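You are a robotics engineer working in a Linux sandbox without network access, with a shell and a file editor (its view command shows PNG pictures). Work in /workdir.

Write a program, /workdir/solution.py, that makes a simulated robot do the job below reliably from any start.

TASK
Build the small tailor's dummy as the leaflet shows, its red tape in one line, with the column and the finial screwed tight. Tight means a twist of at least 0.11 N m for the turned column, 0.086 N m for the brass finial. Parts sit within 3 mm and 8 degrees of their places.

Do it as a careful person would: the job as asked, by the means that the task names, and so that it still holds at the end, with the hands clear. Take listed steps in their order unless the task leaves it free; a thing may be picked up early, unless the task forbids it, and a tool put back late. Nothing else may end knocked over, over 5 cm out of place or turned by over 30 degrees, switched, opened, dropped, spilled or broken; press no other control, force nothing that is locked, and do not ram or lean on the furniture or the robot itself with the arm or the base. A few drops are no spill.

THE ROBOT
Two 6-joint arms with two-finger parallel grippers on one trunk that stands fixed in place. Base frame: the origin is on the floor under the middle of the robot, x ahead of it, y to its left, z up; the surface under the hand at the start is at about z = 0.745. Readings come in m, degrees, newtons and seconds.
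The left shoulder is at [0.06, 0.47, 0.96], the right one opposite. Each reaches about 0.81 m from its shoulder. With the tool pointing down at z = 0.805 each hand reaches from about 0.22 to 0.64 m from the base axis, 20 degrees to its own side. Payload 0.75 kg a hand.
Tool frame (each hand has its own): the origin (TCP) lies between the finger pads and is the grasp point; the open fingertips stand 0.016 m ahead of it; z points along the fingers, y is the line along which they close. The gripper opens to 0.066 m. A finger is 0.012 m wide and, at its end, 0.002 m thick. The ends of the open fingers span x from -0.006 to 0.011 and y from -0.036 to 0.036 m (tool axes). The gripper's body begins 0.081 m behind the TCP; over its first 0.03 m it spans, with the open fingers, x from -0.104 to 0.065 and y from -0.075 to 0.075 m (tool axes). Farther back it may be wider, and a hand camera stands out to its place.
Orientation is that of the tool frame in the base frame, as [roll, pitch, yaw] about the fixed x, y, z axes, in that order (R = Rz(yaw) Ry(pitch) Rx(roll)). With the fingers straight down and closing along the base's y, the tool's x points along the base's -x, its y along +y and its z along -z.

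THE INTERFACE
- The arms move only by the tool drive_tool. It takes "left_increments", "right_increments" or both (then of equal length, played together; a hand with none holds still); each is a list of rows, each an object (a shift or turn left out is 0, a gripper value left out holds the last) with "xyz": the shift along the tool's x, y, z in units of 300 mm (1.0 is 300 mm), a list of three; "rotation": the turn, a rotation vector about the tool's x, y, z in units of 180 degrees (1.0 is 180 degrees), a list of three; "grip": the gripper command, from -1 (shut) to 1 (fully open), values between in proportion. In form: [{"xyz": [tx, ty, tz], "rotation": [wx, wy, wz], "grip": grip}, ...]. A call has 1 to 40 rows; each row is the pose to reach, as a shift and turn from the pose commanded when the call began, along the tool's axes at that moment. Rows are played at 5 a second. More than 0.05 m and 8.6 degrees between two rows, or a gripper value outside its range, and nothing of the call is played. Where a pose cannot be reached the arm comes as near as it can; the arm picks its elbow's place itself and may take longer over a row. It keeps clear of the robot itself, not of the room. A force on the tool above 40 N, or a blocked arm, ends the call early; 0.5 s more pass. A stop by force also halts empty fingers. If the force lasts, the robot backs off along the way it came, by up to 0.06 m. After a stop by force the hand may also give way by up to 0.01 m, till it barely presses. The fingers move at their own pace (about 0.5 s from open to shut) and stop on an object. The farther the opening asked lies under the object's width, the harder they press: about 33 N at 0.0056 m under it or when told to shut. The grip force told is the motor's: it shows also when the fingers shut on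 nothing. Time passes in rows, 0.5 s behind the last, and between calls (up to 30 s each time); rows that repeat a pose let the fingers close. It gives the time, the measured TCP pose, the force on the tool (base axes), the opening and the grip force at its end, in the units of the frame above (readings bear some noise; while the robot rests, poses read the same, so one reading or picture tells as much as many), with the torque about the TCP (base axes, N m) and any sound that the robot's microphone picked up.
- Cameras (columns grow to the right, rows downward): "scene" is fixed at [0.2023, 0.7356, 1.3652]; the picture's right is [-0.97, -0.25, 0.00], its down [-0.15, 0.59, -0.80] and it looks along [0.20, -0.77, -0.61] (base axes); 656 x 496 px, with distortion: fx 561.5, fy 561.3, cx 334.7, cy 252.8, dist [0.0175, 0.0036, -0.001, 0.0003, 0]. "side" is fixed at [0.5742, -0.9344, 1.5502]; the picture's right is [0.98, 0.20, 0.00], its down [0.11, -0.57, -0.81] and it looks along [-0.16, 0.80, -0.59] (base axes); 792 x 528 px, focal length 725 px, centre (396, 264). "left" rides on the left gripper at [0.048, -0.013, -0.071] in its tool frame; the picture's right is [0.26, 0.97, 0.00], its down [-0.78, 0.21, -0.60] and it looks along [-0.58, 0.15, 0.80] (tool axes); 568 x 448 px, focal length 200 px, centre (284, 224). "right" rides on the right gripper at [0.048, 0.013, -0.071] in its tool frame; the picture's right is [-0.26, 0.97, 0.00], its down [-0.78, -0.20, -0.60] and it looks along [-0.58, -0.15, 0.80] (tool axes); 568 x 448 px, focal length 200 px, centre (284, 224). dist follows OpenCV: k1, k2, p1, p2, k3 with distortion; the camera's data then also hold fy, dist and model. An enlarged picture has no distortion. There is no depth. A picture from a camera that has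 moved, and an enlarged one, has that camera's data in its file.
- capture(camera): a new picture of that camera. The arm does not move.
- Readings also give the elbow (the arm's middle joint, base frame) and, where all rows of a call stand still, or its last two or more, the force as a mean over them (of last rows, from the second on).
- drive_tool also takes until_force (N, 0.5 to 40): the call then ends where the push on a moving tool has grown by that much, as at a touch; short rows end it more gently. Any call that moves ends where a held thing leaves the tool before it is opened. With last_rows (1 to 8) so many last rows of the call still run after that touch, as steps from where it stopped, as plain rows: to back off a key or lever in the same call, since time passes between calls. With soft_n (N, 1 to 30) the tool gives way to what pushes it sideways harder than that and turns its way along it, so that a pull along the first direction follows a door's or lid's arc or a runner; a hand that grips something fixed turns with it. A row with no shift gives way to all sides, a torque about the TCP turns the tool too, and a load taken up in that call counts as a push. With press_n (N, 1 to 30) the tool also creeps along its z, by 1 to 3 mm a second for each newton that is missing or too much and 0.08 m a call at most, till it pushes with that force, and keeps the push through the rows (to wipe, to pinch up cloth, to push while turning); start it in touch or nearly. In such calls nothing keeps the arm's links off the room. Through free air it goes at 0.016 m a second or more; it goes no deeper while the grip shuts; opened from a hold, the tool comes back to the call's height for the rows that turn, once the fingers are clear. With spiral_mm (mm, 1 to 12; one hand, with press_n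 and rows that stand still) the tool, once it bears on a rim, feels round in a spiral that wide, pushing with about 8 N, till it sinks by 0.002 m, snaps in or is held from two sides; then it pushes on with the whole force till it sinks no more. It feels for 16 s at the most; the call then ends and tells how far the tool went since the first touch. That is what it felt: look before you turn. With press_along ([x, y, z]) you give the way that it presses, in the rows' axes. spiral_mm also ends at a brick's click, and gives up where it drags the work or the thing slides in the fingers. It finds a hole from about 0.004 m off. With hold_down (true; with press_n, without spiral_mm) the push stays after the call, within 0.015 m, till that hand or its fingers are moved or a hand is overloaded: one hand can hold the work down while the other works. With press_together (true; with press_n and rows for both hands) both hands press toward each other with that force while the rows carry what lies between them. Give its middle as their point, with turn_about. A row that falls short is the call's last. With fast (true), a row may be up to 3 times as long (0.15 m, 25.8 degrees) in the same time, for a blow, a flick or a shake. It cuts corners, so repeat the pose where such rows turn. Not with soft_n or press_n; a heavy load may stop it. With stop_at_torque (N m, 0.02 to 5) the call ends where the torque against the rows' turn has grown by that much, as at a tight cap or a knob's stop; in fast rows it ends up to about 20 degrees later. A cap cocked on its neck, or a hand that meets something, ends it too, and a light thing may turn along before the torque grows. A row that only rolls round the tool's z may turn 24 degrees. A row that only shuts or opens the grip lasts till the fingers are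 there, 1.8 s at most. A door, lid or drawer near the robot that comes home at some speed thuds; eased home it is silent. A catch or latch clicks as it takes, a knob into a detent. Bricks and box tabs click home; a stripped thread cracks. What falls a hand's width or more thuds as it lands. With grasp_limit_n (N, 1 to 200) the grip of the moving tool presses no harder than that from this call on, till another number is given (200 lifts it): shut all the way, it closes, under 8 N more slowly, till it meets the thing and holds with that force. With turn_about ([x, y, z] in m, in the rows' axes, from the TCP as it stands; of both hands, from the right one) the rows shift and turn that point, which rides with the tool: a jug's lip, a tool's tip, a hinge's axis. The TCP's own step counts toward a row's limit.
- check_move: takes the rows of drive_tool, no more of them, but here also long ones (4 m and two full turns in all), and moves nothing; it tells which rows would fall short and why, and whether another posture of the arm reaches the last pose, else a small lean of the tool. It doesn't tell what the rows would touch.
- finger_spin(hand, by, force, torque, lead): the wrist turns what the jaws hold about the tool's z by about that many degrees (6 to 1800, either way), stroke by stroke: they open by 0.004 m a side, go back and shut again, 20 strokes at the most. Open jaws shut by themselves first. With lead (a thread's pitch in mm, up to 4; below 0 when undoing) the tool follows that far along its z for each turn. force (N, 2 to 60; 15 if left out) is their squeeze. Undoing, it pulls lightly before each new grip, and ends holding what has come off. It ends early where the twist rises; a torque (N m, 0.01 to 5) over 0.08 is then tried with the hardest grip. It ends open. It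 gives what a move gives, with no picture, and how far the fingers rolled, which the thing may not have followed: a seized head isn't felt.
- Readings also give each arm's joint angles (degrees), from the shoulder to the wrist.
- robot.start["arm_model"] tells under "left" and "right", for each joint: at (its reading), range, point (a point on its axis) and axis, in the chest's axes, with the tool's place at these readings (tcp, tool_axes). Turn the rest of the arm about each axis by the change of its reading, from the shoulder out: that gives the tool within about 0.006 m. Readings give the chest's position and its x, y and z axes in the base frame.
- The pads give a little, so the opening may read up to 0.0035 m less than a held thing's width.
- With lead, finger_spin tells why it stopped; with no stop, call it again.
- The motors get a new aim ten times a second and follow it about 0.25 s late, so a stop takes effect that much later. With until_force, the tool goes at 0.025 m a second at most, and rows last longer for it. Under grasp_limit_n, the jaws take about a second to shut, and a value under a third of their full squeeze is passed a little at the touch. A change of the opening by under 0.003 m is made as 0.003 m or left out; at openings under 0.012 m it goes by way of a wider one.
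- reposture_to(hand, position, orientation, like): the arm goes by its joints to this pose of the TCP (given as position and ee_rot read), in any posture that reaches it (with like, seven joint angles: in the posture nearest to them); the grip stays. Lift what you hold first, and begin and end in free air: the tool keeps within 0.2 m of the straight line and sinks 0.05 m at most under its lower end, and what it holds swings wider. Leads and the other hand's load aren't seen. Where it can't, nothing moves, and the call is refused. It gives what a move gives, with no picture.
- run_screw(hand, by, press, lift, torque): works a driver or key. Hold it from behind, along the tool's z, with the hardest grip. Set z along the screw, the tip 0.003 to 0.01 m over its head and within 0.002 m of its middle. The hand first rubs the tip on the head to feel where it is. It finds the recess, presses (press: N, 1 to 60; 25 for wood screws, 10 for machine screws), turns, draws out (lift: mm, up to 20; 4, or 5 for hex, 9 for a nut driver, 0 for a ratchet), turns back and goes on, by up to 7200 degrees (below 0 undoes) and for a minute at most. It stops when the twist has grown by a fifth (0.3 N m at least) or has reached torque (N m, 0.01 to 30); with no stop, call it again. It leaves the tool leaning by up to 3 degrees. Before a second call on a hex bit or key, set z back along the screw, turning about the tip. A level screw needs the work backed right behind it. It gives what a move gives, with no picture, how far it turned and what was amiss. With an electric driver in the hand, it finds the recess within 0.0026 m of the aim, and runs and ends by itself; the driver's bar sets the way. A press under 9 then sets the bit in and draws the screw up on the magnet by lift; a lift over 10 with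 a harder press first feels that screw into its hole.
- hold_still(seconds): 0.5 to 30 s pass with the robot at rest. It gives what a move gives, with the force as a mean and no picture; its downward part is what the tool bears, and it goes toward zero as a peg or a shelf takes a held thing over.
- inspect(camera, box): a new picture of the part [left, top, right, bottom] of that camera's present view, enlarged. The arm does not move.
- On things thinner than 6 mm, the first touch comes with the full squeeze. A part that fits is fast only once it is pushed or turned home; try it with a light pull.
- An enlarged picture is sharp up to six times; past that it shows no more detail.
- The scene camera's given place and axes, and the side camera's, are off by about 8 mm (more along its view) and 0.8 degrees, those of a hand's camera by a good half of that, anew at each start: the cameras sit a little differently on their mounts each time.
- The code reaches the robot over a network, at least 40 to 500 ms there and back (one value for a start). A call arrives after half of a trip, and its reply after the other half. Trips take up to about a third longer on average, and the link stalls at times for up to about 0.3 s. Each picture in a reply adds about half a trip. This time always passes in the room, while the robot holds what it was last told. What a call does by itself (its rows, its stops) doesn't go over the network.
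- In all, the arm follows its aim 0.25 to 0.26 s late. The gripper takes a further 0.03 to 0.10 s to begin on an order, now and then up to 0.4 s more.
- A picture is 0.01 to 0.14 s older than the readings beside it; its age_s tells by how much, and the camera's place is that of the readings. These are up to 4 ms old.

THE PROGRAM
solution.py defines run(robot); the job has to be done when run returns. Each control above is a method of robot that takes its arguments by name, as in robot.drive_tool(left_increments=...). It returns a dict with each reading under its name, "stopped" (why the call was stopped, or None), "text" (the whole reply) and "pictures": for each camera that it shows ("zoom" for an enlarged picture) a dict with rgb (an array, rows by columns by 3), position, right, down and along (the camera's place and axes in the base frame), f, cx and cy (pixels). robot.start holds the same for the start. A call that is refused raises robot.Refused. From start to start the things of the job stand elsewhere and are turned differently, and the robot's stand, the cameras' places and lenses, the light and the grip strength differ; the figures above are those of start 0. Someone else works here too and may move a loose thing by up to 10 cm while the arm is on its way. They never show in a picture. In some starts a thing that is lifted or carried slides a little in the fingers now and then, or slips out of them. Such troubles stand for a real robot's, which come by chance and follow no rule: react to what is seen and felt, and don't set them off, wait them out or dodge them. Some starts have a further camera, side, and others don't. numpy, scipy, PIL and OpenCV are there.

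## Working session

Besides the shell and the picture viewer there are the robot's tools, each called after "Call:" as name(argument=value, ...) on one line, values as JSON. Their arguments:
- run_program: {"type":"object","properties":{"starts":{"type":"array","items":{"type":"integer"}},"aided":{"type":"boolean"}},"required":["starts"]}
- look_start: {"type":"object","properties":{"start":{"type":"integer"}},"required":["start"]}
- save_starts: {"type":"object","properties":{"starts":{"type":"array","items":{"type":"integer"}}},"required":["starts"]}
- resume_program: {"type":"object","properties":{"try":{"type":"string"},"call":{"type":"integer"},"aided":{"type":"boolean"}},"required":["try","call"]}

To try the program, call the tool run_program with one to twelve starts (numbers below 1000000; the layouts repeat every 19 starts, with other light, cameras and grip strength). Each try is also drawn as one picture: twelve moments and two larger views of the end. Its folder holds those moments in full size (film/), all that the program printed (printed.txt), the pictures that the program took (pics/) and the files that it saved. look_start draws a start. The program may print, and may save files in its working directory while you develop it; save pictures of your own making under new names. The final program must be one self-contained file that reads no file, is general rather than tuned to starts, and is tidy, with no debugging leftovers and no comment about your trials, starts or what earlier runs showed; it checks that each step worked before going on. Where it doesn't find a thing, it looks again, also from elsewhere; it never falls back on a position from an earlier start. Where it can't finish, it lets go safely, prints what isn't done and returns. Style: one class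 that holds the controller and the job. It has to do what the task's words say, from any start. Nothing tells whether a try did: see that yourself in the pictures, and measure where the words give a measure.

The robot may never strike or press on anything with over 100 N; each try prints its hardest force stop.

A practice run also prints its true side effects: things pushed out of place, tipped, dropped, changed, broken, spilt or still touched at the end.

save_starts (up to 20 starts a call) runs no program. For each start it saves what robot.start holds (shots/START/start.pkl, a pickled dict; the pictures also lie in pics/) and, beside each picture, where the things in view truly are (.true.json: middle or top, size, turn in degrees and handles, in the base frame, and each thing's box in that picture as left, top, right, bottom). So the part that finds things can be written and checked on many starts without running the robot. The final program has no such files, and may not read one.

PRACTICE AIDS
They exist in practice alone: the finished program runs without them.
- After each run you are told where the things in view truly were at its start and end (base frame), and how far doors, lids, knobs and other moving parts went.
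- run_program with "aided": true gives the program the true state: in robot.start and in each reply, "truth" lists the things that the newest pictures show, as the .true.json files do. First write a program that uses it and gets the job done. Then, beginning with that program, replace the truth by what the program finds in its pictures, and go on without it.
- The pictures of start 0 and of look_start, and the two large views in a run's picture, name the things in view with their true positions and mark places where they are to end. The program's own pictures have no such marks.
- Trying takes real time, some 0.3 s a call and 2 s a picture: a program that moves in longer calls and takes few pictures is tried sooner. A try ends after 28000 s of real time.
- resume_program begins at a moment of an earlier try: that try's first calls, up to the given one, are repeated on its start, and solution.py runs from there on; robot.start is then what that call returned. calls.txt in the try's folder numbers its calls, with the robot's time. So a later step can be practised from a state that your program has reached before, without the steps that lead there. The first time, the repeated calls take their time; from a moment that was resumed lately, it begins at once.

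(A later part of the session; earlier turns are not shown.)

```bash
cd /workdir; cat src/c_filter.py src/d_motion.py
```

```text
# -------------------------------------------------------------------- the robot

ORDER = list(SHAPES)
# How far above the underside of the part before it a part sits.
SEAT = {'foot': 0, 'column': 22.2 * MM, 'collar': 55 * MM, 'hip': 10 * MM, 'waist': 45 * MM,
        'chest': 40 * MM, 'shoulder': 37 * MM, 'neck': 43 * MM, 'disc': 22 * MM, 'finial': 9.5 * MM}
BACK_OFF, LIFT = 0.055, 0.03
TILTS = (0, 15, -15, 30, -30, 42, -42, 54, -54)
FLEX = spread(0.5, 0.1)
ON_TABLE = spread((1.5, 1.5, 0.1), (0.2, 0.2, 2))


class Trouble(Exception):
    """A step did not work."""


class DummyBuilder:
    """Knows where everything is, moves the arms and does the job."""

    def __init__(self, robot):
        self.robot, self.reply = robot, robot.start
        pictures = robot.start['pictures']
        self.fixed_cameras = [camera for camera in ('scene', 'side') if camera in pictures]
        self.lens = {camera: picture_lens(p) for camera, p in pictures.items()}
        self.size = {camera: np.array(p['rgb'].shape[1::-1]) for camera, p in pictures.items()}
        self.gains = {camera: white_balance(p) for camera, p in pictures.items()}
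        self.cloud = {name: skin(name, 5 * MM)[0] for name in SHAPES}
        self.builder = 'left'
        self.furniture = np.array([[0.0, 0, 0]])

        # Every frame hangs on a parent and has six error states; an arm has nine more.
        frames = [*SIDE, *(camera + ' camera' for camera in pictures), *SHAPES]
        self.slot = {name: np.arange(6 * i, 6 * i + 6) for i, name in enumerate(frames)}
        for i, hand in enumerate(SIDE):
            self.slot[hand + ' arm'] = 6 * len(frames) + np.arange(9 * i, 9 * i + 9)
        self.state = np.zeros(6 * len(frames) + 18)
        self.covariance = np.zeros((len(self.state),) * 2)
        self.parent, self.offset = {}, {}
        self.joints, self.command, self.extra_lag = {}, {}, {}
        for hand in SIDE:
            self.attach(hand, None, self.tool_reading(hand), FLEX)
            self.loosen(hand + ' arm', np.append(np.array([1.2, 0.6, 0.6, 2.5, 2.5, 2.5]) * DEG,
                                                 [4.5 * MM] * 3))
            self.attach(hand + ' camera', hand,
                        inverse(self.offset[hand]) @ picture_pose(pictures[hand]), spread(4, 0.45))
            self.joints[hand] = solve_arm(hand, self.offset[hand])
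            self.command[hand] = None
            self.extra_lag[hand] = np.zeros((2, 6))
        for camera in self.fixed_cameras:
            self.attach(camera + ' camera', None, picture_pose(pictures[camera]),
                        spread((7, 7, 12), 0.7))

    # ---- the filter

    def attach(self, name, parent, offset, deviations):
        """Starts a frame's estimate afresh, at an offset from its parent."""
        slot = self.slot[name]
        self.parent[name], self.offset[name] = parent, offset
        self.state[slot] = self.covariance[slot] = self.covariance[:, slot] = 0
        self.loosen(name, deviations)

    def hand_over(self, name, parent, deviations):
        self.attach(name, parent, inverse(self.pose(parent)) @ self.pose(name), deviations)

    def loosen(self, name, deviations):
        self.covariance[self.slot[name], self.slot[name]] += deviations ** 2

    def chain(self, name):
        return [] if name is None else [name, *self.chain(self.parent[name])]

    def parts(self):
        return [name for name in SHAPES if name in self.parent]

    def pose(self, name, state=None):
        """The best estimate of a frame in the base frame."""
        if name is None:
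            return np.eye(4)
        state = self.state if state is None else state
        pose = self.offset[name] @ from_vector(state[self.slot[name]])
        if name not in SIDE:
            return self.pose(self.parent[name], state) @ pose
        errors, joints = state[self.slot[name + ' arm']], self.joints[name]
        return (shift(*errors[6:]) @ forward(name, joints + errors[:6])
                @ inverse(forward(name, joints)) @ pose)

    def relative(self, observer, name, state=None):
        """A frame's pose from another frame, and how it changes with the states."""
        state = self.state if state is None else state
        frames = set(self.chain(observer)) ^ set(self.chain(name))
        frames |= {hand + ' arm' for hand in frames & set(SIDE)}
        pose = inverse(self.pose(observer, state)) @ self.pose(name, state)
        jacobian = np.zeros((6, len(state)))
        for index in itertools.chain(*(self.slot[key] for key in frames)):
            nudged = state.copy()
            nudged[index] += 1e-4
            change = inverse(self.pose(observer, nudged) @ pose) @ self.pose(name, nudged)
            jacobian[:, index] = np.append(change[:3, 3], change[[2, 0, 1], [1, 2, 0]]) * 1e4
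        return pose, jacobian

    def doubt(self, observer, name):
        """The standard deviations of a frame's pose as seen from another."""
        jacobian = self.relative(observer, name)[1]
        return np.sqrt(np.diag(jacobian @ self.covariance @ jacobian.T))

    def fuse(self, observer, name, fit, floor):
        """Takes in a fitted outline, trusting it no further than the floor's covariance."""
        limit = np.linalg.inv(floor)
        damping = limit @ np.linalg.inv(fit.curvature + limit)
        curvature, slope = damping @ fit.curvature, damping @ fit.slope
        change = np.zeros_like(self.state)
        for _ in range(2):
            pose, jacobian = self.relative(observer, name, self.state + change)
            cross = self.covariance @ jacobian.T
            gain = cross @ np.linalg.inv(np.eye(6) + curvature @ jacobian @ cross)
            change = -gain @ (curvature @ (between(fit.pose, pose) - jacobian @ change) + slope)
        self.state += change
        self.covariance -= gain @ curvature @ cross.T
        self.covariance = (self.covariance + self.covariance.T) / 2

    def tool_reading(self, hand):
        turn = Rotation.from_euler('xyz', self.reply[hand + '_ee_rot'], degrees=True)
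        return frame(turn.as_matrix(), self.reply[hand + '_position'])

    def tool_moved(self, hand, reading):
        """Takes a new reading of a tool; what was known of the arm's flex fades with the way."""
        way, slot = between(self.offset[hand], reading), self.slot[hand]
        kept = math.exp(-np.linalg.norm(way[:3]) / 0.25 - np.linalg.norm(way[3:]) / 0.8)
        self.state[slot] *= kept
        self.covariance[slot] *= kept
        self.covariance[:, slot] *= kept
        self.loosen(hand, FLEX * math.sqrt(1 - kept ** 2))
        self.offset[hand], self.joints[hand] = reading, solve_arm(hand, reading)

    def call(self, control, **arguments):
        """Uses a control that moves or waits, and takes in its readings."""
        self.reply = getattr(self.robot, control)(**arguments)
        for hand in SIDE:
            self.tool_moved(hand, self.tool_reading(hand))
        return self.reply

    def gap(self, hand):
        return self.reply[hand + '_finger_gap']

    # ---- looking

    def view(self, camera, box=None):
        """A new picture, whole or of a box, with its colours evened out."""
        if box is None:
            picture = self.robot.capture(camera=camera)['pictures'][camera]
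        else:
            picture = self.robot.inspect(camera=camera, box=box)['pictures']['zoom']
        if camera in SIDE:
            self.tool_moved(camera, picture_pose(picture) @ inverse(self.offset[camera + ' camera']))
        image = cv2.GaussianBlur(picture['rgb'].astype(np.float32), (0, 0), 0.7) * self.gains[camera]
        return SimpleNamespace(camera=camera, eye=camera + ' camera', image=image,
                               lens=picture_lens(picture), odds=None)

    def close_up(self, camera, points, margin):
        """An enlarged picture of points with a margin round them, or None if out of sight."""
        local, size = apply(inverse(self.pose(camera + ' camera')), points), self.size[camera]
        pixels = project(self.lens[camera], local)
        seen = (local[:, 2] > 0.02) & np.all((pixels > 0) & (pixels < size), 1)
        if seen.mean() < 0.4:
            return None
        low, high = pixels[seen].min(0), pixels[seen].max(0)
        room = (high - low) * 1.5 + 2 * margin * self.lens[camera][0] / local[seen, 2].mean()
        span = size * np.clip((room / size).max(), 1 / 6, 1)
        corner = np.clip((low + high - span) / 2, 0, size - span)
        return self.view(camera, [int(v) for v in (*corner, *(corner + span))])

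    def outline_function(self, view, name):
        """Gives for a pose in the camera's frame the edges that no other part hides."""
        if name in SIDE:
            return lambda pose: finger_outline(self.gap(name))
        others = [(other, inverse(self.pose(other)) @ self.pose(view.eye))
                  for other in self.parts() if other != name]

        def outline_at(pose):
            eye = inverse(pose)[:3, 3]
            outline = part_outline(name, eye, max(7 * np.linalg.norm(eye) / view.lens[0], MM))
            for other, camera in others:
                outline = outline[~hidden_by(other, apply(camera @ pose, outline[:, :3]), camera[:3, 3])]
            return outline
        return outline_at

    def fit(self, view, name):
        """Fits a part, or a hand's fingers, near where it is expected; None if it isn't there."""
        expected, jacobian = self.relative(view.eye, name)
        centre = np.zeros(3) if name in SIDE else middle(name)
        ray = apply(expected, centre)
        distance, along = np.linalg.norm(ray), unit(ray) @ expected[:3, :3]
        pivot = np.eye(6)
        pivot[:3, 3:] = np.cross(centre, np.eye(3)).T
        floor = np.diag(spread(0.12 + 0.25 * distance / view.lens[0] / MM, 0.8) ** 2)
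        floor[:3, :3] += np.outer(along, along) * (0.015 * distance) ** 2
        floor = pivot @ floor @ pivot.T
        covariance = jacobian @ self.covariance @ jacobian.T
        across = np.eye(3) - np.outer(along, along)
        sideways = math.sqrt(np.linalg.eigvalsh(across @ covariance[:3, :3] @ across)[-1])
        reach = min(3.5 * sideways * view.lens[0] / ray[2] + 2, 150)
        fit = fit_outline(view, self.outline_function(view, name), expected, covariance + floor, reach)
        if fit is not None:
            miss = between(expected, fit.pose)
            fit.surprise, fit.floor = miss @ np.linalg.solve(covariance + floor, miss), floor
        return fit

    def measure(self, view, name):
        fit = self.fit(view, name)
        if fit is None or fit.count < 22 or fit.share < 0.55 or fit.surprise > 30:
            return False
        self.fuse(view.eye, name, fit, fit.floor)
        return True

    def look(self, name, cameras):
        """Measures a part with each of these cameras; gives those that saw it."""
        saw = []
        for camera in cameras:
            margin = 3 * self.doubt(camera + ' camera', name)[:3].max() + 3 * MM
            view = self.close_up(camera, apply(self.pose(name), self.cloud[name]), margin)
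            if view is not None and self.measure(view, name):
                saw.append(camera)
        return saw

    def look_at_fingers(self, hand):
        width, height = self.size[hand]
        return self.measure(self.view(hand, [int(v) for v in (width / 4, height / 4,
                                                              width * 3 / 4, height * 3 / 4)]), hand)

    # ---- moving

    def joints_for(self, hand, tool):
        """The joint readings at which the tool truly has this pose."""
        errors = self.state[self.slot[hand + ' arm']]
        flex = from_vector(self.state[self.slot[hand]])
        return solve_arm(hand, shift(*-errors[6:]) @ tool @ inverse(flex)) - errors[:6]

    def true_arm(self, hand, joints, gap):
        errors = self.state[self.slot[hand + ' arm']]
        tool, centres, radii = arm_spheres(hand, joints + errors[:6], gap)
        return shift(*errors[6:]) @ tool, centres + errors[6:], radii

    def lag(self, hand, joints, direction):
        back, forth = self.extra_lag[hand]
        return (joint_lag(hand, joints, direction)
                + (back * (1 - direction) + forth * (1 + direction)) / 2)

    def reposture(self, hand, joints):
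        """Goes to a posture close by, by the joints; that also makes the command known again."""
        joints = joints - self.lag(hand, joints, 0)
        command = forward(hand, joints)
        angles = Rotation.from_matrix(command[:3, :3]).as_euler('xyz', degrees=True)
        try:
            self.call('reposture_to', hand=hand, position=command[:3, 3].tolist(),
                      orientation=angles.tolist(), like=np.insert(joints / DEG, 2, 0).tolist())
            self.command[hand] = command
        except self.robot.Refused:
            self.say('reposture refused', joints / DEG)

    def play(self, hand, commands, **options):
        """Drives through commanded poses; gives the reason if that was stopped."""
        commands = list(commands)
        while commands:
            rows = []
            for command in commands[:40]:
                way = between(self.command[hand], command) / np.repeat([0.3, math.pi], 3)
                if np.linalg.norm(way[:3]) > 1 or np.linalg.norm(way[3:]) > 0.9:
                    break
                rows.append({'xyz': way[:3].tolist(), 'rotation': way[3:].tolist()})
            reply = self.call('drive_tool', **{hand + '_increments': rows}, **options)
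            stopped = reply['stopped'] or ('out of reach' in reply['text'] and 'out of reach')
            self.command[hand], commands = commands[len(rows) - 1], commands[len(rows):]
            if stopped:
                self.command[hand] = forward(hand, self.joints[hand] - self.lag(hand, self.joints[hand], 0))
                return stopped
        return None

    def follow(self, hand, path, speed, **options):
        """Moves along joint values, smoothly and with sag and friction allowed for."""
        start = self.joints[hand]
        path = np.array([start, *path])
        path = np.concatenate([np.linspace(a, b, 8, endpoint=False) for a, b in zip(path, path[1:])]
                              + [path[-1:]])
        tools = [forward(hand, joints) for joints in path]
        ways = np.array([between(a, b) for a, b in zip(tools, tools[1:])])
        times = np.cumsum([0, *np.maximum(np.linalg.norm(ways[:, :3], axis=1) / speed,
                                          np.linalg.norm(ways[:, 3:], axis=1) / min(5 * speed, 0.55))])
        count = math.ceil(times[-1] * 5) + 2
        pace = np.minimum(np.minimum(np.arange(count), np.arange(count)[::-1]) + 1, 3)
        moments = np.cumsum(pace) / pace.sum() * times[-1]
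        commands, anchor, direction = [], start.copy(), np.zeros(6)
        for joints in np.column_stack([np.interp(moments, times, column) for column in path.T]):
            moving = abs(joints - anchor) > 0.04 * DEG
            direction[moving], anchor[moving] = np.sign(joints - anchor)[moving], joints[moving]
            commands.append(forward(hand, joints - self.lag(hand, joints, direction)))
        stopped = self.play(hand, commands, **options)
        return stopped, direction

    def move_joints(self, hand, path, speed):
        """Follows a path through free air and learns from where the joints come to rest."""
        before = np.array([self.joints[hand], *path])[-2]
        stopped, direction = self.follow(hand, path, speed)
        if stopped:
            raise Trouble(f'the {hand} arm was stopped: {stopped}')
        miss = np.clip(self.joints[hand] - path[-1], -DEG, DEG)
        for j in np.nonzero(direction)[0]:
            self.extra_lag[hand][int(direction[j] > 0), j] += 0.6 * miss[j]

    def straight_path(self, hand, tool):
        start = self.pose(hand)
        way = between(start, tool)
        count = math.ceil(np.linalg.norm(way[:3]) / 0.015 + np.linalg.norm(way[3:]) / 0.1 + 0.01)
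        return [self.joints_for(hand, start @ from_vector(way * (i + 1) / count)) for i in range(count)]

    def move(self, hand, tool, speed=0.06):
        self.move_joints(hand, self.straight_path(hand, tool), speed)

    def grip(self, hand, gap, force=200):
        rows = [{'grip': float(np.clip(2 * gap / FULL_GAP - 1, -1, 1))}] * 3
        self.call('drive_tool', **{hand + '_increments': rows}, grasp_limit_n=force)
```

```bash
cd /workdir; cat src/e_travel.py src/f_plan.py src/g_handle.py
```

```text
    # ---- keeping clear

    def carrier(self, name):
        """The hand that a part moves with, if any."""
        root = self.chain(name)[-1]
        return root if root in SIDE else None

    def surroundings(self, hand, ignore=(), extra=()):
        """What a hand has to keep clear of, and the points of what it carries."""
        clouds, load = [self.furniture, *extra], [np.zeros((0, 3))]
        for name in self.parts():
            points = apply(self.pose(name), self.cloud[name])
            if name in ignore:
                continue
            if self.carrier(name) == hand:
                load.append(apply(inverse(self.pose(hand)), points[::4]))
            else:
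                clouds.append(points)
        other = OTHER[hand]
        return SimpleNamespace(tree=cKDTree(np.vstack(clouds)), load=np.vstack(load),
                               other=self.true_arm(other, self.joints[other], self.gap(other))[1:])

    def clearance(self, hand, joints, gap, around, other_arm=True):
        """The least distance of an arm and its load from the things around."""
        tool, centres, radii = self.true_arm(hand, joints, gap)
        body = radii > 0.02
        least = (centres[body, 2] - radii[body]).min() - TABLE_Z
        least = min(least, (robot_distance(hand, centres) - radii)[:-ARM_BALLS].min())
        centres = np.vstack([centres, apply(tool, around.load)])
        radii = np.append(radii, np.zeros(len(around.load)))
        least = min(least, (around.tree.query(centres, distance_upper_bound=0.1)[0] - radii).min())
        if other_arm:
            apart = np.linalg.norm(centres[:, None] - around.other[0], axis=2)
            least = min(least, (apart - radii[:, None] - around.other[1]).min() - 0.015)
        return least

    def raised(self, hand, joints, height, radius):
        """The posture lifted to a height, and drawn in to a radius or as far as reach demands."""
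        tool = forward(hand, joints)
        tool[2, 3] = max(tool[2, 3], height)
        outward = unit(np.append(tool[:2, 3] - SHOULDER[hand][:2], 0))
        tool[:3, 3] -= outward * max(outward @ (tool[:3, 3] - SHOULDER[hand]) - radius, 0)
        for _ in range(30):
            joints = solve_arm(hand, tool)
            if in_range(joints):
                return joints
            tool[:3, 3] -= outward * 0.01
        return None

    def route(self, hand, goal):
        """The lowest clear path to a posture, or None."""
        around, gap, start = self.surroundings(hand), self.gap(hand), self.joints[hand]
        ends = [self.clearance(hand, joints, gap, around) for joints in (start, goal)]
        floor = min(forward(hand, joints)[2, 3] for joints in (start, goal)) - 5 * MM

        def clear(a, b):
            for joints in np.linspace(a, b, int(abs(b - a)[:5].max() / 0.04 + abs(b - a)[5] / 0.2) + 2):
                need = min(0.02, *(end - 2 * MM + 0.03 * abs(joints - posture).max()
                                   for end, posture in zip(ends, (start, goal))))
                if self.clearance(hand, joints, gap, around) < need or forward(hand, joints)[2, 3] < floor:
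                    return False
            return True

        for radius, height in itertools.product((1, 0.36, 0.26), np.arange(0.8, 1.2, 0.03)):
            path = [self.raised(hand, joints, height, radius) for joints in (start, goal)] + [goal]
            if all(joints is not None for joints in path) and all(map(clear, [start, *path], path)):
                return path
        return None

    def travel(self, hand, goal, speed=0.14):
        """Goes to a posture by a clear path."""
        for tries_left in (2, 1, 0):
            start = self.joints[hand].copy()
            if abs(start[4]) < WRIST_BEND / 2:
                start[3:] = goal[3], math.copysign(WRIST_BEND, goal[4]), start[5] + start[3] - goal[3]
            self.reposture(hand, start)
            path = self.route(hand, goal)
            if path is None:
                raise Trouble(f'no clear way for the {hand} arm')
            try:
                return self.move_joints(hand, path, speed)
            except Trouble as trouble:
                self.say('travel', trouble, self.joints[hand] / DEG)
                if not tries_left:
                    raise

    # ---- planning

    def ease(self, hand, tool, gap, around):
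        """How well a hand can go straight in to a pose: None if not at all, else up to 1."""
        poses = [tool, tool @ shift(z=-BACK_OFF), shift(z=LIFT) @ tool]
        postures = np.array([self.joints_for(hand, pose) for pose in poses])
        if not all(map(in_range, postures)) or np.ptp(postures, axis=0).max() > 0.6:
            return None
        room = min(self.clearance(hand, joints, gap, around, other_arm=False) for joints in postures)
        if room < 3 * MM:
            return None
        slack = np.minimum(postures - JOINT_RANGE[0], JOINT_RANGE[1] - postures).min()
        bend = abs(postures[:, 4]).min() - WRIST_BEND
        return min(room / 0.02, slack / 0.25, bend / 0.2, 1) - 0.08 * abs(postures[0, [3, 5]]).sum()

    def good_grasps(self, hand, name, pose, around, tilts=TILTS):
        """The grasps that a hand can make, the best first."""
        rated = []
        for grasp in grasps(name, pose, tilts):
            ease = self.ease(hand, pose @ grasp.tool, grasp.opening, around)
            if ease is not None:
                crosswise = grasp.width > HOLDS[name][2] * MM + MM
                rated.append((ease - abs(grasp.tilt) / 50 - 0.3 * crosswise, grasp))
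        return [grasp for _, grasp in sorted(rated, key=lambda pair: -pair[0])]

    def tower_cloud(self, name):
        """Points of the dummy as it will stand when this part's turn has come."""
        below = ORDER[:ORDER.index(name)]
        top = sum(SEAT[part] for part in below) + SHAPES[below[-1]].height
        angle, z = np.mgrid[0:2 * math.pi:0.35, 0.03:max(top, 0.031):0.008].reshape(2, -1)
        radius = np.where((z < 0.085) | (z > 0.255), 0.02, 0.046)
        return self.pose('foot')[:3, 3] + np.column_stack([radius * np.cos(angle),
                                                           radius * np.sin(angle), z])

    def is_ready(self, name, pose, around):
        """Whether the building hand can take a part from straight above."""
        return upright(pose) and any(
            self.ease(self.builder, pose @ grasp.tool, grasp.opening, around) is not None
            for grasp in grasps(name, pose, [0]))

    def free_spots(self, name, radius):
        """Places on the table with room for a part, the roomiest and handiest first."""
        spots = np.mgrid[0.25:0.51:0.02, -0.3:0.61:0.02].reshape(2, -1).T
        around = self.surroundings(self.builder, ignore=[name]).tree.data
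        room = cKDTree(around[around[:, 2] < TABLE_Z + 0.11, :2]).query(spots)[0] - radius
        reach = np.linalg.norm(spots - SHOULDER[self.builder][:2], axis=1)
        cost = (np.maximum(abs(reach - 0.41) - 0.09, 0) + 2 * np.maximum(0.04 - room, 0)
                + 0.15 * np.linalg.norm(spots - self.pose(name)[:2, 3], axis=1))
        return [spots[i] for i in np.argsort(cost) if room[i] > 0.016 and reach[i] > 0.27]

    def set_downs(self, hand, name, tool, spot, standing):
        """Poses for a held part at a spot, with the hand coming from its own side."""
        pose = np.eye(4) if standing else shift(*-apply(self.pose(name), middle(name)) * [1, 1, 0]
                                                - [0, 0, TABLE_Z]) @ self.pose(name)
        axes = (pose @ tool)[:3, :3]
        if axes[2, 2] > -0.45:
            return
        pointing = pose[:3, 2] * -1 if not standing else axes[:, 2] if axes[2, 2] > -0.98 else -axes[:, 0]
        outward = heading(spot - SHOULDER[hand][:2]) - heading(pointing)
        for turn in (0, 0.45, -0.45, 0.9, -0.9, 1.5, -1.5):
            yield frame(rot_z(outward + turn), [*spot, TABLE_Z]) @ pose

    def plan_relay(self, name):
        """A hand, a grasp and a place that bring a part nearer to being ready, or None."""
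        pose, builder = self.pose(name), self.builder
        around = self.surroundings(builder, ignore=[name])
        later = self.surroundings(builder, ignore=[name], extra=[self.tower_cloud(name)])
        options = {}
        for hand in (builder, OTHER[builder]):
            for grasp in self.good_grasps(hand, name, pose, around):
                slant = round(grasp.tool[2, 2], 1), round(grasp.tool[2, 0], 1)
                options.setdefault((hand, slant), (hand, grasp))
        reach = np.linalg.norm(pose[:2, 3] - SHOULDER[builder][:2]) if upright(pose) else math.inf
        for aim in ('ready', 'nearer', 'turned'):
            standing = aim != 'turned'
            spots = self.free_spots(name, SHAPES[name].radius if standing else extent(name))
            for spot in spots if standing or not upright(pose) else ():
                if aim == 'ready' and not self.is_ready(name, shift(*spot, TABLE_Z), later):
                    continue
                if aim == 'nearer' and np.linalg.norm(spot - SHOULDER[builder][:2]) > reach - 0.05:
                    continue
                for hand, grasp in options.values():
                    for place in self.set_downs(hand, name, grasp.tool, spot, standing):
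                        if ((self.ease(hand, place @ grasp.tool, grasp.opening, around) or 0) > 0.15
                                and (aim != 'ready' or self.is_ready(name, place, later))):
                            return hand, grasp, place
        return None

    # ---- handling parts

    def go(self, hand, tool):
        self.travel(hand, self.joints_for(hand, tool))

    def park(self, hand):
        goal = solve_arm(hand, frame(DOWN, SHOULDER[hand] + [0.27, 0.02 * SIDE[hand], 0.02]))
        if abs(goal - self.joints[hand]).max() > 0.1:
            self.travel(hand, goal)

    def settle(self, hand, tool, tolerance=0.7 * MM):
        """Brings the tool to a pose that is close by, as exactly as the joints allow."""
        for _ in range(6):
            self.move(hand, tool, 0.03)
            miss = self.pose(hand)[:3, 3] - tool[:3, 3]
            if np.linalg.norm(miss * [1, 1, 0.7]) < tolerance:
                return

    def tool_for(self, name, pose):
        """The tool pose that gives a held part this pose."""
        return pose @ inverse(self.pose(name)) @ self.pose(self.parent[name])

    def pick(self, hand, name, grasp):
        self.grip(hand, grasp.opening)
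        self.go(hand, self.pose(name) @ grasp.tool @ shift(z=-BACK_OFF))
        self.loosen(name, spread((1, 1, 0.1), (0.1, 0.1, 1)))
        self.look(name, [hand, *self.fixed_cameras])
        self.move(hand, self.pose(name) @ grasp.tool @ shift(z=-0.014))
        self.look(name, [hand])
        self.settle(hand, self.pose(name) @ grasp.tool, MM)
        self.grip(hand, 0)
        self.say('gripped', name, self.gap(hand), grasp.tilt, self.tr(name))
        self.hand_over(name, hand, spread(1, 2.5))
        self.move(hand, shift(z=LIFT) @ self.pose(hand), 0.04)
        saw = self.look(name, [hand, *self.fixed_cameras])
        self.say('lifted', saw, self.gap(hand), self.err(name), self.tr(name))

    def put(self, hand, name, grasp, place):
        self.go(hand, self.tool_for(name, shift(z=LIFT) @ place))
        self.loosen(name, spread(1, 2))
        self.look(name, [hand, *self.fixed_cameras])
        self.move(hand, self.tool_for(name, shift(z=0.006) @ place))
        self.follow(hand, self.straight_path(hand, self.tool_for(name, shift(z=-0.001) @ place)), 0.015)
        self.grip(hand, grasp.opening)
        self.attach(name, None, place, ON_TABLE)
        self.move(hand, self.pose(hand) @ shift(z=-BACK_OFF))
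        saw = self.look(name, [hand, *self.fixed_cameras])
        self.say('put', saw, self.err(name), self.tr(name))

    def bring(self, name):
        """Stands a part where the building hand can take it from above; tells if it is there."""
        for _ in range(4):
            later = self.surroundings(self.builder, ignore=[name], extra=[self.tower_cloud(name)])
            if self.is_ready(name, self.pose(name), later):
                return True
            plan = self.plan_relay(name)
            if plan is None:
                break
            hand, grasp, place = plan
            self.park(OTHER[hand])
            self.pick(hand, name, grasp)
            self.put(hand, name, grasp, place)
        return False
```

```bash
cd /workdir; for f in harness exp exp2 exp_col exp_col2 fake dry view; do echo "#### $f"; cat dev/$f.py; done; tail -5 runs/022_start0/calls.txt | cut -c1-200
```

```text
#### harness
"""Dev helpers: truth comparison, picture overlays."""
import pickle, time, traceback, os
from main import *
import main
np.set_printoptions(precision=2,suppress=True,linewidth=170)
NAMES={'dummy foot':'foot','brass collar':'collar','hip block':'hip','waist block':'waist','chest block':'chest','shoulder block':'shoulder','neck block':'neck','neck disc':'disc','turned column':'column','brass finial':'finial'}
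AXIS={'hip':-1.0,'waist':-0.5,'chest':2.6,'shoulder':2.0}
def truepose(t):
    n=NAMES[t['name']]
    R=rot_z(t['yaw']*DEG)
    if n=='column' and t['tilt']>45: R=R@rot_y(t['tilt']*DEG)
    return frame(R,np.array(t['centre'])-R[:,2]*SHAPES[n].height/2+R[:,1]*AXIS.get(n,0)*MM)
class Spy:
    def __init__(s,robot):
        s.r=robot; s.start=robot.start; s.Refused=robot.Refused; s.truth={}; s.n=0; s.take(robot.start); s.texts=[]
    def take(s,r):
        for t in r.get('truth') or []:
            if t['name'] in NAMES: s.truth[NAMES[t['name']]]=t
    def __getattr__(s,n):
        f=getattr(s.r,n)
        def g(**k):
            r=f(**k); s.n+=1; s.take(r); s.texts.append((s.n,n,{a:(b if 'increments' not in a else len(b)) for a,b in k.items()},r.get('text'))); return r
        return g
def mm(v): return np.round(np.r_[v[:3]/MM,v[3:]/DEG],1)
class Dev(DummyBuilder):
    verbose=True; keep=True
    def __init__(s,robot):
        s.shots=0
        super().__init__(Spy(robot))
    def seed(s,name):
        s.attach(name,None,truepose(s.robot.truth[name]),spread((1,1,.1),(.2,.2,3)) if name!='column' or s.robot.truth[name]['tilt']<45 else spread((.3,1,1),(3,1,1)))
    def err(s,name):
        t=s.robot.truth.get(name)
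        if t is None: return None
        P=s.pose(name); c=apply(P,middle(name)-[0,AXIS.get(name,0)*MM,0])
        return np.round(np.r_[(c-t['centre'])/MM,wrap(heading(P[:,0])-t['yaw']*DEG)/DEG if SHAPES[name].taped else wrap(heading(P[:,2])-t['yaw']*DEG)/DEG if t['tilt']>45 else 0,lean(P)/DEG-t['tilt']],1)
    def tr(s,name):
        t=s.robot.truth[name]; return '%s %s yaw %s tilt %s'%(name,t['centre'],t['yaw'],t['tilt'])
    def fit(s,view,name):
        f=super().fit(view,name); s.shots+=1
        if s.verbose: print('   fit %d %s %s'%(s.shots,view.camera,name),None if f is None else 'n %d share %.2f sur %.1f'%(f.count,f.share,f.surprise))
        if s.keep:
            im=np.clip(view.image,0,255).astype(np.uint8).copy()
            if f is not None:
                for u,g in zip(f.pixels,f.good): cv2.circle(im,(int(round(u[0])),int(round(u[1]))),1,(0,255,255) if g else (255,0,255),-1)
            os.makedirs('o',exist_ok=True); cv2.imwrite('o/%03d_%s_%s.jpg'%(s.shots,view.camera,name),im[...,::-1])
        return f
    def say(s,*a): print('[%d t%.0f]'%(s.robot.n,s.reply['t']),*a)
    def finish(s):
        open('texts.txt','w').write('\n'.join('%s %s %s\n%s'%t for t in s.robot.texts))
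def launch(cls,robot):
    b=cls(robot)
    try: b.job()
    except Exception as e: print('EXC',repr(e),' < '.join('%s:%d'%(f.name,f.lineno) for f in traceback.extract_tb(e.__traceback__)[::-1][:7]))
    finally: b.finish()
#### exp
from harness import *
def at(h,az,r,z,tilt=0,roll=0):
    a=-SIDE[h]*az
    return frame(rot_z(a)@rot_y(-tilt)@DOWN@rot_z(roll),SHOULDER[h]*[1,1,0]+[r*np.cos(a),r*np.sin(a),z])
class E(Dev):
    verbose=False
    def go(s,h,M): s.travel(h,s.joints_for(h,M))
    def home(s,h): s.go(h,at(h,0,0.26,1.0))
    def begin(s):
        for n in SHAPES:
            if n in s.robot.truth: s.seed(n)
        for h in SIDE:
            s.reposture(h,s.joints[h])
            s.grip(h,0.02); s.look_at_fingers(h)
            s.grip(h,0.066); s.look_at_fingers(h)
        for n in s.parts()[::2]: s.look(n,s.fixed_cameras)
        for h in SIDE:
            for az,r,z,tilt,roll in [(0.9,0.4,0.95,0.3,1.2),(0.5,0.36,0.95,0,-1.2)]:
                M=at(h,az,r,z,tilt,roll); s.go(h,M)
                for n in sorted(s.parts(),key=lambda n:np.linalg.norm(s.pose(n)[:2,3]-M[:2,3]))[:3]: s.look(n,[h])
            s.home(h)
    def fine(s,h,M,tol=0.7):
        for i in range(4):
            s.move(h,M,0.03)
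            if np.linalg.norm(s.pose(h)[:2,3]-M[:2,3])<tol*MM and abs(s.pose(h)[2,3]-M[2,3])<MM: break
    def force(s,h):
        s.call('hold_still',seconds=0.6); return np.array(s.reply.get(h+'_mean force',s.reply[h+'_ft_force']))
    def pick(s,h,n,G,gap,force=200,lift=0.04):
        "G: function of the part pose giving the tool pose"
        s.grip(h,gap); s.go(h,G(s.pose(n))@shift(z=-0.06)); s.loosen(n,spread((1,1,.1),(.1,.1,1))); s.look(n,[h]+s.fixed_cameras)
        s.move(h,G(s.pose(n))@shift(z=-0.015)); s.fine(h,G(s.pose(n)))
        s.grip(h,0,force); s.say('gripped',n,s.gap(h),s.reply[h+'_grip_force'],s.tr(n))
        s.hand_over(n,h,spread(1,2))
        s.move(h,shift(z=lift)@s.pose(h),0.04); saw=s.look(n,[h]+s.fixed_cameras); s.say('lifted',saw,s.gap(h),s.err(n),s.tr(n),mm(to_vector(inverse(s.pose(h))@s.pose(n)))[:3])
    def tool_for(s,h,n,P): return P@inverse(s.pose(n))@s.pose(h)
    def put(s,h,n,P,gap):
        s.go(h,s.tool_for(h,n,shift(z=0.04)@P)); s.loosen(n,spread(1,2)); s.look(n,[h]+s.fixed_cameras)
        s.move(h,s.tool_for(h,n,shift(z=0.006)@P)); s.move(h,s.tool_for(h,n,shift(z=-0.001)@P),0.015)
        s.grip(h,gap); s.attach(n,None,P,ON_TABLE); s.move(h,s.pose(h)@shift(z=-0.06)); saw=s.look(n,[h]+s.fixed_cameras); s.say('put',saw,s.err(n),s.tr(n))
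    def watch(s,h,point,dist=0.17,pitch=0.35,side=0):
        d=point-SHOULDER[h]; a=heading(d)+side
        R=rot_z(a)@rot_y(pitch-np.pi/2)@DOWN@rot_z(np.pi*0)
        ray=R@unit(np.array([-0.2,0,1]))
        M=frame(R,point-ray*dist-R@[0.048,0,-0.071]); print('watch',s.joints_for(h,M)/DEG); s.go(h,M)
    def snap(s,cam,point,r,name):
        v=s.close_up(cam,point+np.array(list(itertools.product((-r,r),repeat=3)))/1.5,0)
        if v is not None: cv2.imwrite(name+'.jpg',np.clip(v.image,0,255).astype(np.uint8)[...,::-1])
def top(z,yaw=0,tilt=0,x=0,world=True):
    "tool z mm over the part's origin; yaw absolute (world) or in the part's frame"
    def G(P):
        R=rot_z(yaw) if world else rot_z(heading(P[:,0])+yaw)
        return frame(R@rot_y(-tilt)@DOWN,apply(P,[0,0,z*MM]))@shift(x=-x*MM)
    return G
#### exp2
from exp import *
class E2(Dev):
    verbose=False
    force=E.force; watch=E.watch; snap=E.snap
    def home(s,h): s.park(h)
    def go(s,h,M): s.travel(h,s.joints_for(h,M))
    def reseed(s):
        for n in SHAPES:
            t=s.robot.truth.get(n)
            if t is not None: s.attach(n,None,truepose(t),spread((1,1,.1 if t['centre'][2]<.78 else 1),(.3,.3,3)))
    def begin(s):
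        for c in s.fixed_cameras: s.robot.capture(camera=c)
        s.reseed()
        for h in SIDE:
            s.reposture(h,s.joints[h]); s.park(h)
            s.grip(h,0.02); s.look_at_fingers(h)
            s.grip(h,0.066); s.look_at_fingers(h)
        for c in s.fixed_cameras: s.robot.capture(camera=c)
        s.reseed()
        for n in s.parts()[::2]: s.look(n,s.fixed_cameras)
        for h in SIDE:
            for az,r,z,tilt,roll in [(0.5,0.42,0.97,0.3,1.2),(0.3,0.36,0.95,0,-1.2)]:
                M=at(h,az+0.4*(h=='right'),r,z,tilt,roll); s.go(h,M)
                for n in sorted(s.parts(),key=lambda n:np.linalg.norm(s.pose(n)[:2,3]-M[:2,3]))[:3]: s.look(n,[h])
            s.home(h)
    def take(s,n):
        assert s.bring(n)
        s.park('right')
        s.pick('left',n,s.good_grasps('left',n,s.pose(n),s.surroundings('left',ignore=[n]),[0])[0])
    def seat(s,n):
        b=ORDER[ORDER.index(n)-1]; B=s.pose(b)@shift(z=SEAT[n])
        if n in('waist','chest','shoulder','neck'): return B
        return frame(rot_z(s.yaw),B[:3,3])
    def over(s,n,yaw=None):
        h='left'; b=ORDER[ORDER.index(n)-1]
        s.yaw=heading(s.pose(n)[:,0])+heading(s.pose('foot')[:3,3]-SHOULDER[h])-heading(-s.pose(h)[:,0]) if yaw is None else yaw
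        s.rise={'column':7.6,'collar':25,'hip':15,'disc':16,'finial':6.5}.get(n,10)*MM
        s.go(h,s.tool_for(n,shift(z=s.rise+0.02)@s.seat(n)))
        s.watch('right',s.seat(n)[:3,3],0.25,0.45 if s.seat(n)[2,3]<0.9 else 0.25)
        s.loosen(n,spread(1,2)); s.loosen(b,spread(.5,.5))
        for m in(n,b): s.say(m,s.look(m,['left','right']+s.fixed_cameras),s.err(m))
        s.settle(h,s.tool_for(n,shift(z=s.rise+0.003)@s.seat(n))); s.look(n,['right']+s.fixed_cameras)
    def down(s,n,zs,off=(0,0),yaw=0):
        h='left'; b=ORDER[ORDER.index(n)-1]
        for i,dz in enumerate(zs):
            G=s.tool_for(n,shift(off[0]*MM,off[1]*MM,dz*MM)@s.seat(n)@frame(rot_z(yaw*DEG)))
            if i==0: s.settle(h,G,0.5*MM)
            else: s.follow(h,s.straight_path(h,G),0.01)
            s.say(dz,mm(between(s.seat(n),s.pose(n))),s.tr(n),s.robot.truth[b]['tilt'],s.reply['left_ft_force'],[k for k in s.reply if not k.startswith(('left','right','chest')) and k not in('t','text','stopped','truth','pictures')])
    def release(s,n):
        h='left'; s.grip(h,s.gap(h)+0.015); s.attach(n,None,s.seat(n),spread(1,1.5))
        s.move(h,shift(z=0.05)@s.pose(h)); s.say('released',s.look(n,['left','right']+s.fixed_cameras),s.err(n),s.tr(n),mm(between(s.seat(n),s.pose(n))))
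    def roll(s,h,angle,step,dz=0,**o):
        q=s.joints[h]; k=math.ceil(abs(angle)/step)
        C=s.command[h]; rows=[]
        for i in range(1,k+1): rows.append(C@frame(rot_z(angle*i/k*DEG),[0,0,dz*i/k]))
        return s.play(h,rows,**o)

def resumed(robot):
    """a start dict with pictures, for resume_program"""
    st=dict(robot.hold_still(seconds=0.5)); st['pictures']={}
    for c in('scene','side','left','right'):
        try: st['pictures'][c]=robot.capture(camera=c)['pictures'][c]
        except robot.Refused: pass
    robot.start=st; return robot
#### exp_col
import sys; sys.path.insert(0,'/workdir/dev')
from exp import *
class X(E):
    def job(s):
        s.begin()
        h='right'
        def G(P):
            d=P[:3,2]; a=heading(d)
            return frame(rot_z(a)@rot_y(33*DEG)@DOWN,apply(P,[0,0,0.032]))@shift(x=-0.002,z=-0.006)
        s.pick(h,'column',G,0.05)
        rel=inverse(s.pose('column'))@s.pose(h)
        P=frame(rot_z(1.2+np.pi-heading(-rel[:3,2])),[0.25,0.0,TABLE_Z])
        s.put(h,'column',P,0.05)
        s.home(h)
        s.watch('right',s.pose('foot')[:3,3]+[0,0,0.04],0.2,0.5)
        h='left'
        s.pick(h,'column',top(66,-0.9),0.04)
        P=frame(rot_z(heading(s.pose('column')[:,0])),s.pose('foot')[:3,3]+[0,0,0.0222])
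        s.go(h,s.tool_for(h,'column',shift(z=0.03)@P))
        s.loosen('column',spread(1,2))
        for n in('column','foot'): print(s.look(n,['left','right']+s.fixed_cameras))
        P=frame(rot_z(heading(s.pose('column')[:,0])),s.pose('foot')[:3,3]+[0,0,0.0222])
        for dz in(0.016,0.0105):
            s.fine(h,s.tool_for(h,'column',shift(z=dz)@P)); s.look('column',['right']); s.say(mm(between(P,s.pose('column'))),s.doubt('foot','column')/MM,s.tr('column'))
        s.snap('right',P[:3,3],0.03,'a0')
        for dz in(0.007,0.004,0.001,-0.002):
            s.follow(h,s.straight_path(h,s.tool_for(h,'column',shift(z=dz)@P)),0.01);  s.say(dz,mm(between(P,s.pose('column'))),s.tr('column'),s.tr('foot'),s.force(h))
        s.snap('right',P[:3,3],0.03,'a1')
        for i in range(3):
            r=s.call('finger_spin',hand=h,by=1080,force=15,torque=0.15,lead=1.25); s.say(r['text'],s.tr('column'),s.tr('foot'))
            s.snap('right',P[:3,3],0.03,'a%d'%(i+2))
def run(robot): launch(X,robot)
#### exp_col2
import sys; sys.path.insert(0,'/workdir/dev')
from exp2 import *
class X(E2):
    def job(s):
        s.begin(); h='left'; n='column'
        s.take(n); s.over(n); s.down(n,[10,7,4.5])
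        for k in range(6):
            s.grip(h,0.042); s.hand_over(n,None,spread(.3,.3))
            c=s.pose('foot')[:3,3]+[0,0,0.0222+0.055-0.011+0.016+max(0.005-k*0.00104,0)]
            q=s.joints_for(h,frame(DOWN,c)); q[5]=150*DEG
            s.move_joints(h,[q],0.11); G=frame(rot_z(heading(-s.pose(h)[:,0]))@DOWN,c); s.settle(h,G,0.6*MM)
            s.grip(h,0,20)
            st=s.roll(h,300,8,0.001,stop_at_torque=0.04)
            s.say(k,st,s.joints[h]/DEG,s.tr(n),s.tr('foot'),s.reply['left_ft_torque'],s.reply['left_ft_force'])
            if st: break
        s.grip(h,0,200)
        for k in range(14):
            s.roll(h,2,1); s.call('hold_still',seconds=0.5)
            s.say(k,round(s.joints[h][5]/DEG,1),round(solve_arm(h,s.command[h])[5]/DEG,1),s.robot.truth[n]['yaw'],s.robot.truth['foot']['yaw'],s.reply['left_ft_torque'],[l for l in s.reply['text'].split('\n') if 'sound' in l or 'crack' in l])
def run(robot): launch(X,robot)
#### fake
"""Kinematic stand-in for the robot: no pictures, no contact."""
from harness import *
import json,glob,copy
def layout(s):
    th={}
    for f in glob.glob(f'/workdir/shots/{s}/pics/*.true.json'):
        for t in json.load(open(f))['things']: th[t['name']]=t
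    return th
class Fake:
    class Refused(Exception): pass
    def __init__(s,n,things=None):
        s.start=pickle.load(open(f'/workdir/shots/{n}/start.pkl','rb')); s.things=things or layout(n); s.start['truth']=list(s.things.values())
        s.q={h:np.radians(np.array(s.start[h+'_joint angles'])[[0,1,3,4,5,6]]) for h in SIDE}; s.cmd={h:forward(h,s.q[h]) for h in SIDE}; s.gap={h:.066 for h in SIDE}; s.t=0; s.dir={h:np.zeros(6) for h in SIDE}
    def reply(s):
        r={'stopped':None,'text':'','t':s.t}
        for h in SIDE:
            M=forward(h,s.q[h]); r[h+'_position']=M[:3,3].tolist(); r[h+'_ee_rot']=Rotation.from_matrix(M[:3,:3]).as_euler('xyz',degrees=True).tolist()
            r[h+'_finger_gap']=s.gap[h]; r[h+'_ft_force']=[0,0,0]; r[h+'_mean force']=[0,0,0]; r[h+'_ft_torque']=[0,0,0]; r[h+'_grip_force']=0
        return r
    def goto(s,h,M):
        c=solve_arm(h,M); lo=c+joint_lag(h,c,1); hi=c+joint_lag(h,c,-1); s.q[h]=np.clip(s.q[h],lo,hi)
    def drive_tool(s,**k):
        for h in SIDE:
            rows=k.get(h+'_increments')
            if rows is None: continue
            assert 1<=len(rows)<=40
            C=prev=s.cmd[h]
            for row in rows:
                M=C@from_vector(np.r_[np.array(row.get('xyz',[0,0,0]))*.3,np.array(row.get('rotation',[0,0,0]))*np.pi]); w=between(prev,M); prev=M
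                if np.linalg.norm(w[:3])>.05 or (np.linalg.norm(w[3:])>8.6*DEG and (np.linalg.norm(w[3:5])>1e-3 or abs(w[5])>24*DEG)): raise s.Refused('row too long %s'%mm(w))
                s.goto(h,M); s.t+=.2
                if 'grip' in row: s.gap[h]=.033*(row['grip']+1)
            s.cmd[h]=prev
        s.t+=.5; return s.reply()
    def reposture_to(s,hand,position,orientation,like=None):
        s.cmd[hand]=frame(Rotation.from_euler('xyz',orientation,degrees=True).as_matrix(),position); s.goto(hand,s.cmd[hand]); s.t+=1; return s.reply()
    def hold_still(s,seconds): s.t+=seconds; return s.reply()
    def capture(s,camera): return s.reply()
class Blind:
    def look(s,name,cameras,**k): return list(cameras)
    def look_at_fingers(s,h): return True
    def snap(s,*a): pass
    def finish(s): pass
#### dry
import sys; sys.path[:0]=['/workdir/dev','/workdir']
from fake import *
import solution
class D(Blind,solution.X): pass
launch(D,Fake(int(sys.argv[1]) if len(sys.argv)>1 else 0))
#### view
import numpy as np, cv2
def mont(ims,name,cols=4,w=480):
    h=int(round(w*ims[0].shape[0]/ims[0].shape[1]))
    ims=[cv2.resize(i,(w,h),interpolation=cv2.INTER_AREA) for i in ims]
    while len(ims)%cols: ims.append(ims[0]*0)
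    cv2.imwrite('/workdir/v/'+name+'.png',np.vstack([np.hstack(ims[i:i+cols]) for i in range(0,len(ims),cols)])[...,::-1])
813 1254.2 s drive_tool
814 1255.7 s drive_tool
815 1257.4 s drive_tool
816 1259.0 s drive_tool
817 1260.9 s drive_tool
```

```bash
cd /workdir; ls runs/022_start0 runs/022_start0/film start0/pics shots/0 shots/0/pics; tail -12 runs/022_start0/printed.txt | cut -c1-250; cat shots/0/pics/*scene.true.json | head -c 2500
```

```text
runs/022_start0:
calls.txt
film
film.png
o
pics
printed.txt
solution.py
texts.txt

runs/022_start0/film:
00_358s.png
01_399s.png
02_427s.png
03_477s.png
04_532s.png
05_623s.png
06_691s.png
07_807s.png
08_896s.png
09_994s.png
10_1165s.png
11_1261s.png

shots/0:
pics
start.pkl

shots/0/pics:
000_left.json
000_left.png
000_left.true.json
000_right.json
000_right.png
000_right.true.json
000_scene.json
000_scene.png
000_scene.true.json
000_side.json
000_side.png
000_side.true.json

start0/pics:
000_left.json
000_left.png
000_right.json
000_right.png
000_scene.json
000_scene.png
000_side.json
000_side.png
[545 t1189] 2 [ 0.5 -0.4  1.4 -0.1  0.1 -0.1] disc [0.313, 0.119, 1.026] yaw 140.0 tilt 1 0 [1.6, -1.9, 1.1] []
[546 t1191] -1 [ 0.1  0.1 -0.2  0.   0.2  0. ] disc [0.313, 0.119, 1.024] yaw 140.0 tilt 0 0 [0.2, -1.4, 4.6] []
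[552 t1195] released ['left', 'right', 'scene', 'side'] [ 0.1  0.4 -0.3  0.   0.4] disc [0.313, 0.119, 1.024] yaw 140.0 tilt 0 [ 0.3  0.  -0.  -0.4  0.  -0. ]
[566 t1220] gripped finial 0.0237 0 finial [0.331, 0.24, 0.76] yaw -143.0 tilt 0
[570 t1223] lifted ['side'] 0.0237 [ 0.2  0.1 -0.3  0.   0.6] finial [0.332, 0.24, 0.791] yaw -143.0 tilt 0
watch [ 65.86  -7.43 126.21  -5.01 -12.55   3.95]
[580 t1238] finial [] [ 0.6  1.3  1.4  0.  -0.9]
[584 t1238] disc ['left', 'scene', 'side'] [ 0.1  0.4 -0.3  0.   0.1]
[594 t1256] 9.5 [ 0.  -0.5  9.2 -0.2 -0.   0.1] finial [0.313, 0.119, 1.051] yaw -153.0 tilt 1 1 [2.0, -2.2, -0.3] []
[595 t1257] 6 [ 0.7  0.1  7.   0.  -0.2  0. ] finial [0.312, 0.118, 1.049] yaw -153.0 tilt 1 1 [0.9, -2.2, 2.4] []
[596 t1259] 4 [ 0.8  0.   7.   0.2 -0.2  0. ] finial [0.312, 0.118, 1.049] yaw -153.0 tilt 1 1 [1.7, -3.3, 3.5] []
[597 t1261] 2 [ 0.6  0.6  6.6  0.7 -0.1  0.1] finial [0.313, 0.118, 1.049] yaw -153.0 tilt 1 1 [0.2, -0.7, 7.7] []
{"time_s": 0.0, "things": [{"name": "dummy foot", "centre": [0.315, 0.116, 0.76], "size": [0.132, 0.132, 0.03], "yaw": -161.0, "tilt": 0, "foot_top_z": [0.745, 0.775], "box": [326, 287, 412, 351]}, {"name": "brass collar", "centre": [0.348, -0.06, 0.75], "size": [0.043, 0.043, 0.01], "yaw": -157.0, "tilt": 0, "foot_top_z": [0.745, 0.755], "box": [360, 239, 383, 256]}, {"name": "hip block", "centre": [0.524, 0.104, 0.772], "size": [0.087, 0.055, 0.055], "yaw": 91.0, "tilt": 0, "foot_top_z": [0.745, 0.8], "box": [225, 257, 263, 310]}, {"name": "waist block", "centre": [0.582, 0.282, 0.77], "size": [0.077, 0.05, 0.05], "yaw": 42.0, "tilt": 0, "foot_top_z": [0.745, 0.795], "box": [128, 332, 187, 383]}, {"name": "chest block", "centre": [0.441, -0.068, 0.768], "size": [0.082, 0.056, 0.047], "yaw": -179.0, "tilt": 0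, "foot_top_z": [0.745, 0.792], "box": [300, 214, 345, 247]}, {"name": "shoulder block", "centre": [0.437, 0.257, 0.771], "size": [0.091, 0.054, 0.053], "yaw": -163.0, "tilt": 0, "foot_top_z": [0.745, 0.798], "box": [228, 343, 294, 389]}, {"name": "neck block", "centre": [0.587, -0.198, 0.764], "size": [0.033, 0.03, 0.038], "yaw": 20.0, "tilt": 0, "foot_top_z": [0.745, 0.783], "box": [264, 176, 280, 197]}, {"name": "neck disc", "centre": [0.331, 0.334, 0.75], "size": [0.032, 0.032, 0.01], "yaw": 170.0, "tilt": 0, "foot_top_z": [0.745, 0.755], "box": [308, 422, 332, 448]}, {"name": "turned column", "centre": [0.331, -0.236, 0.761], "size": [0.035, 0.035, 0.081], "yaw": 11.0, "tilt": 93, "foot_top_z": [0.741, 0.781], "box": [378, 185, 419, 202]}, {"name": "brass finial", "centre": [0.448, 0.018, 0.759], "size": [0.025, 0.025, 0.029], "yaw": -146.0, "tilt": 0, "foot_top_z": [0.745, 0.774], "box": [298, 254, 312, 271]}]}
```

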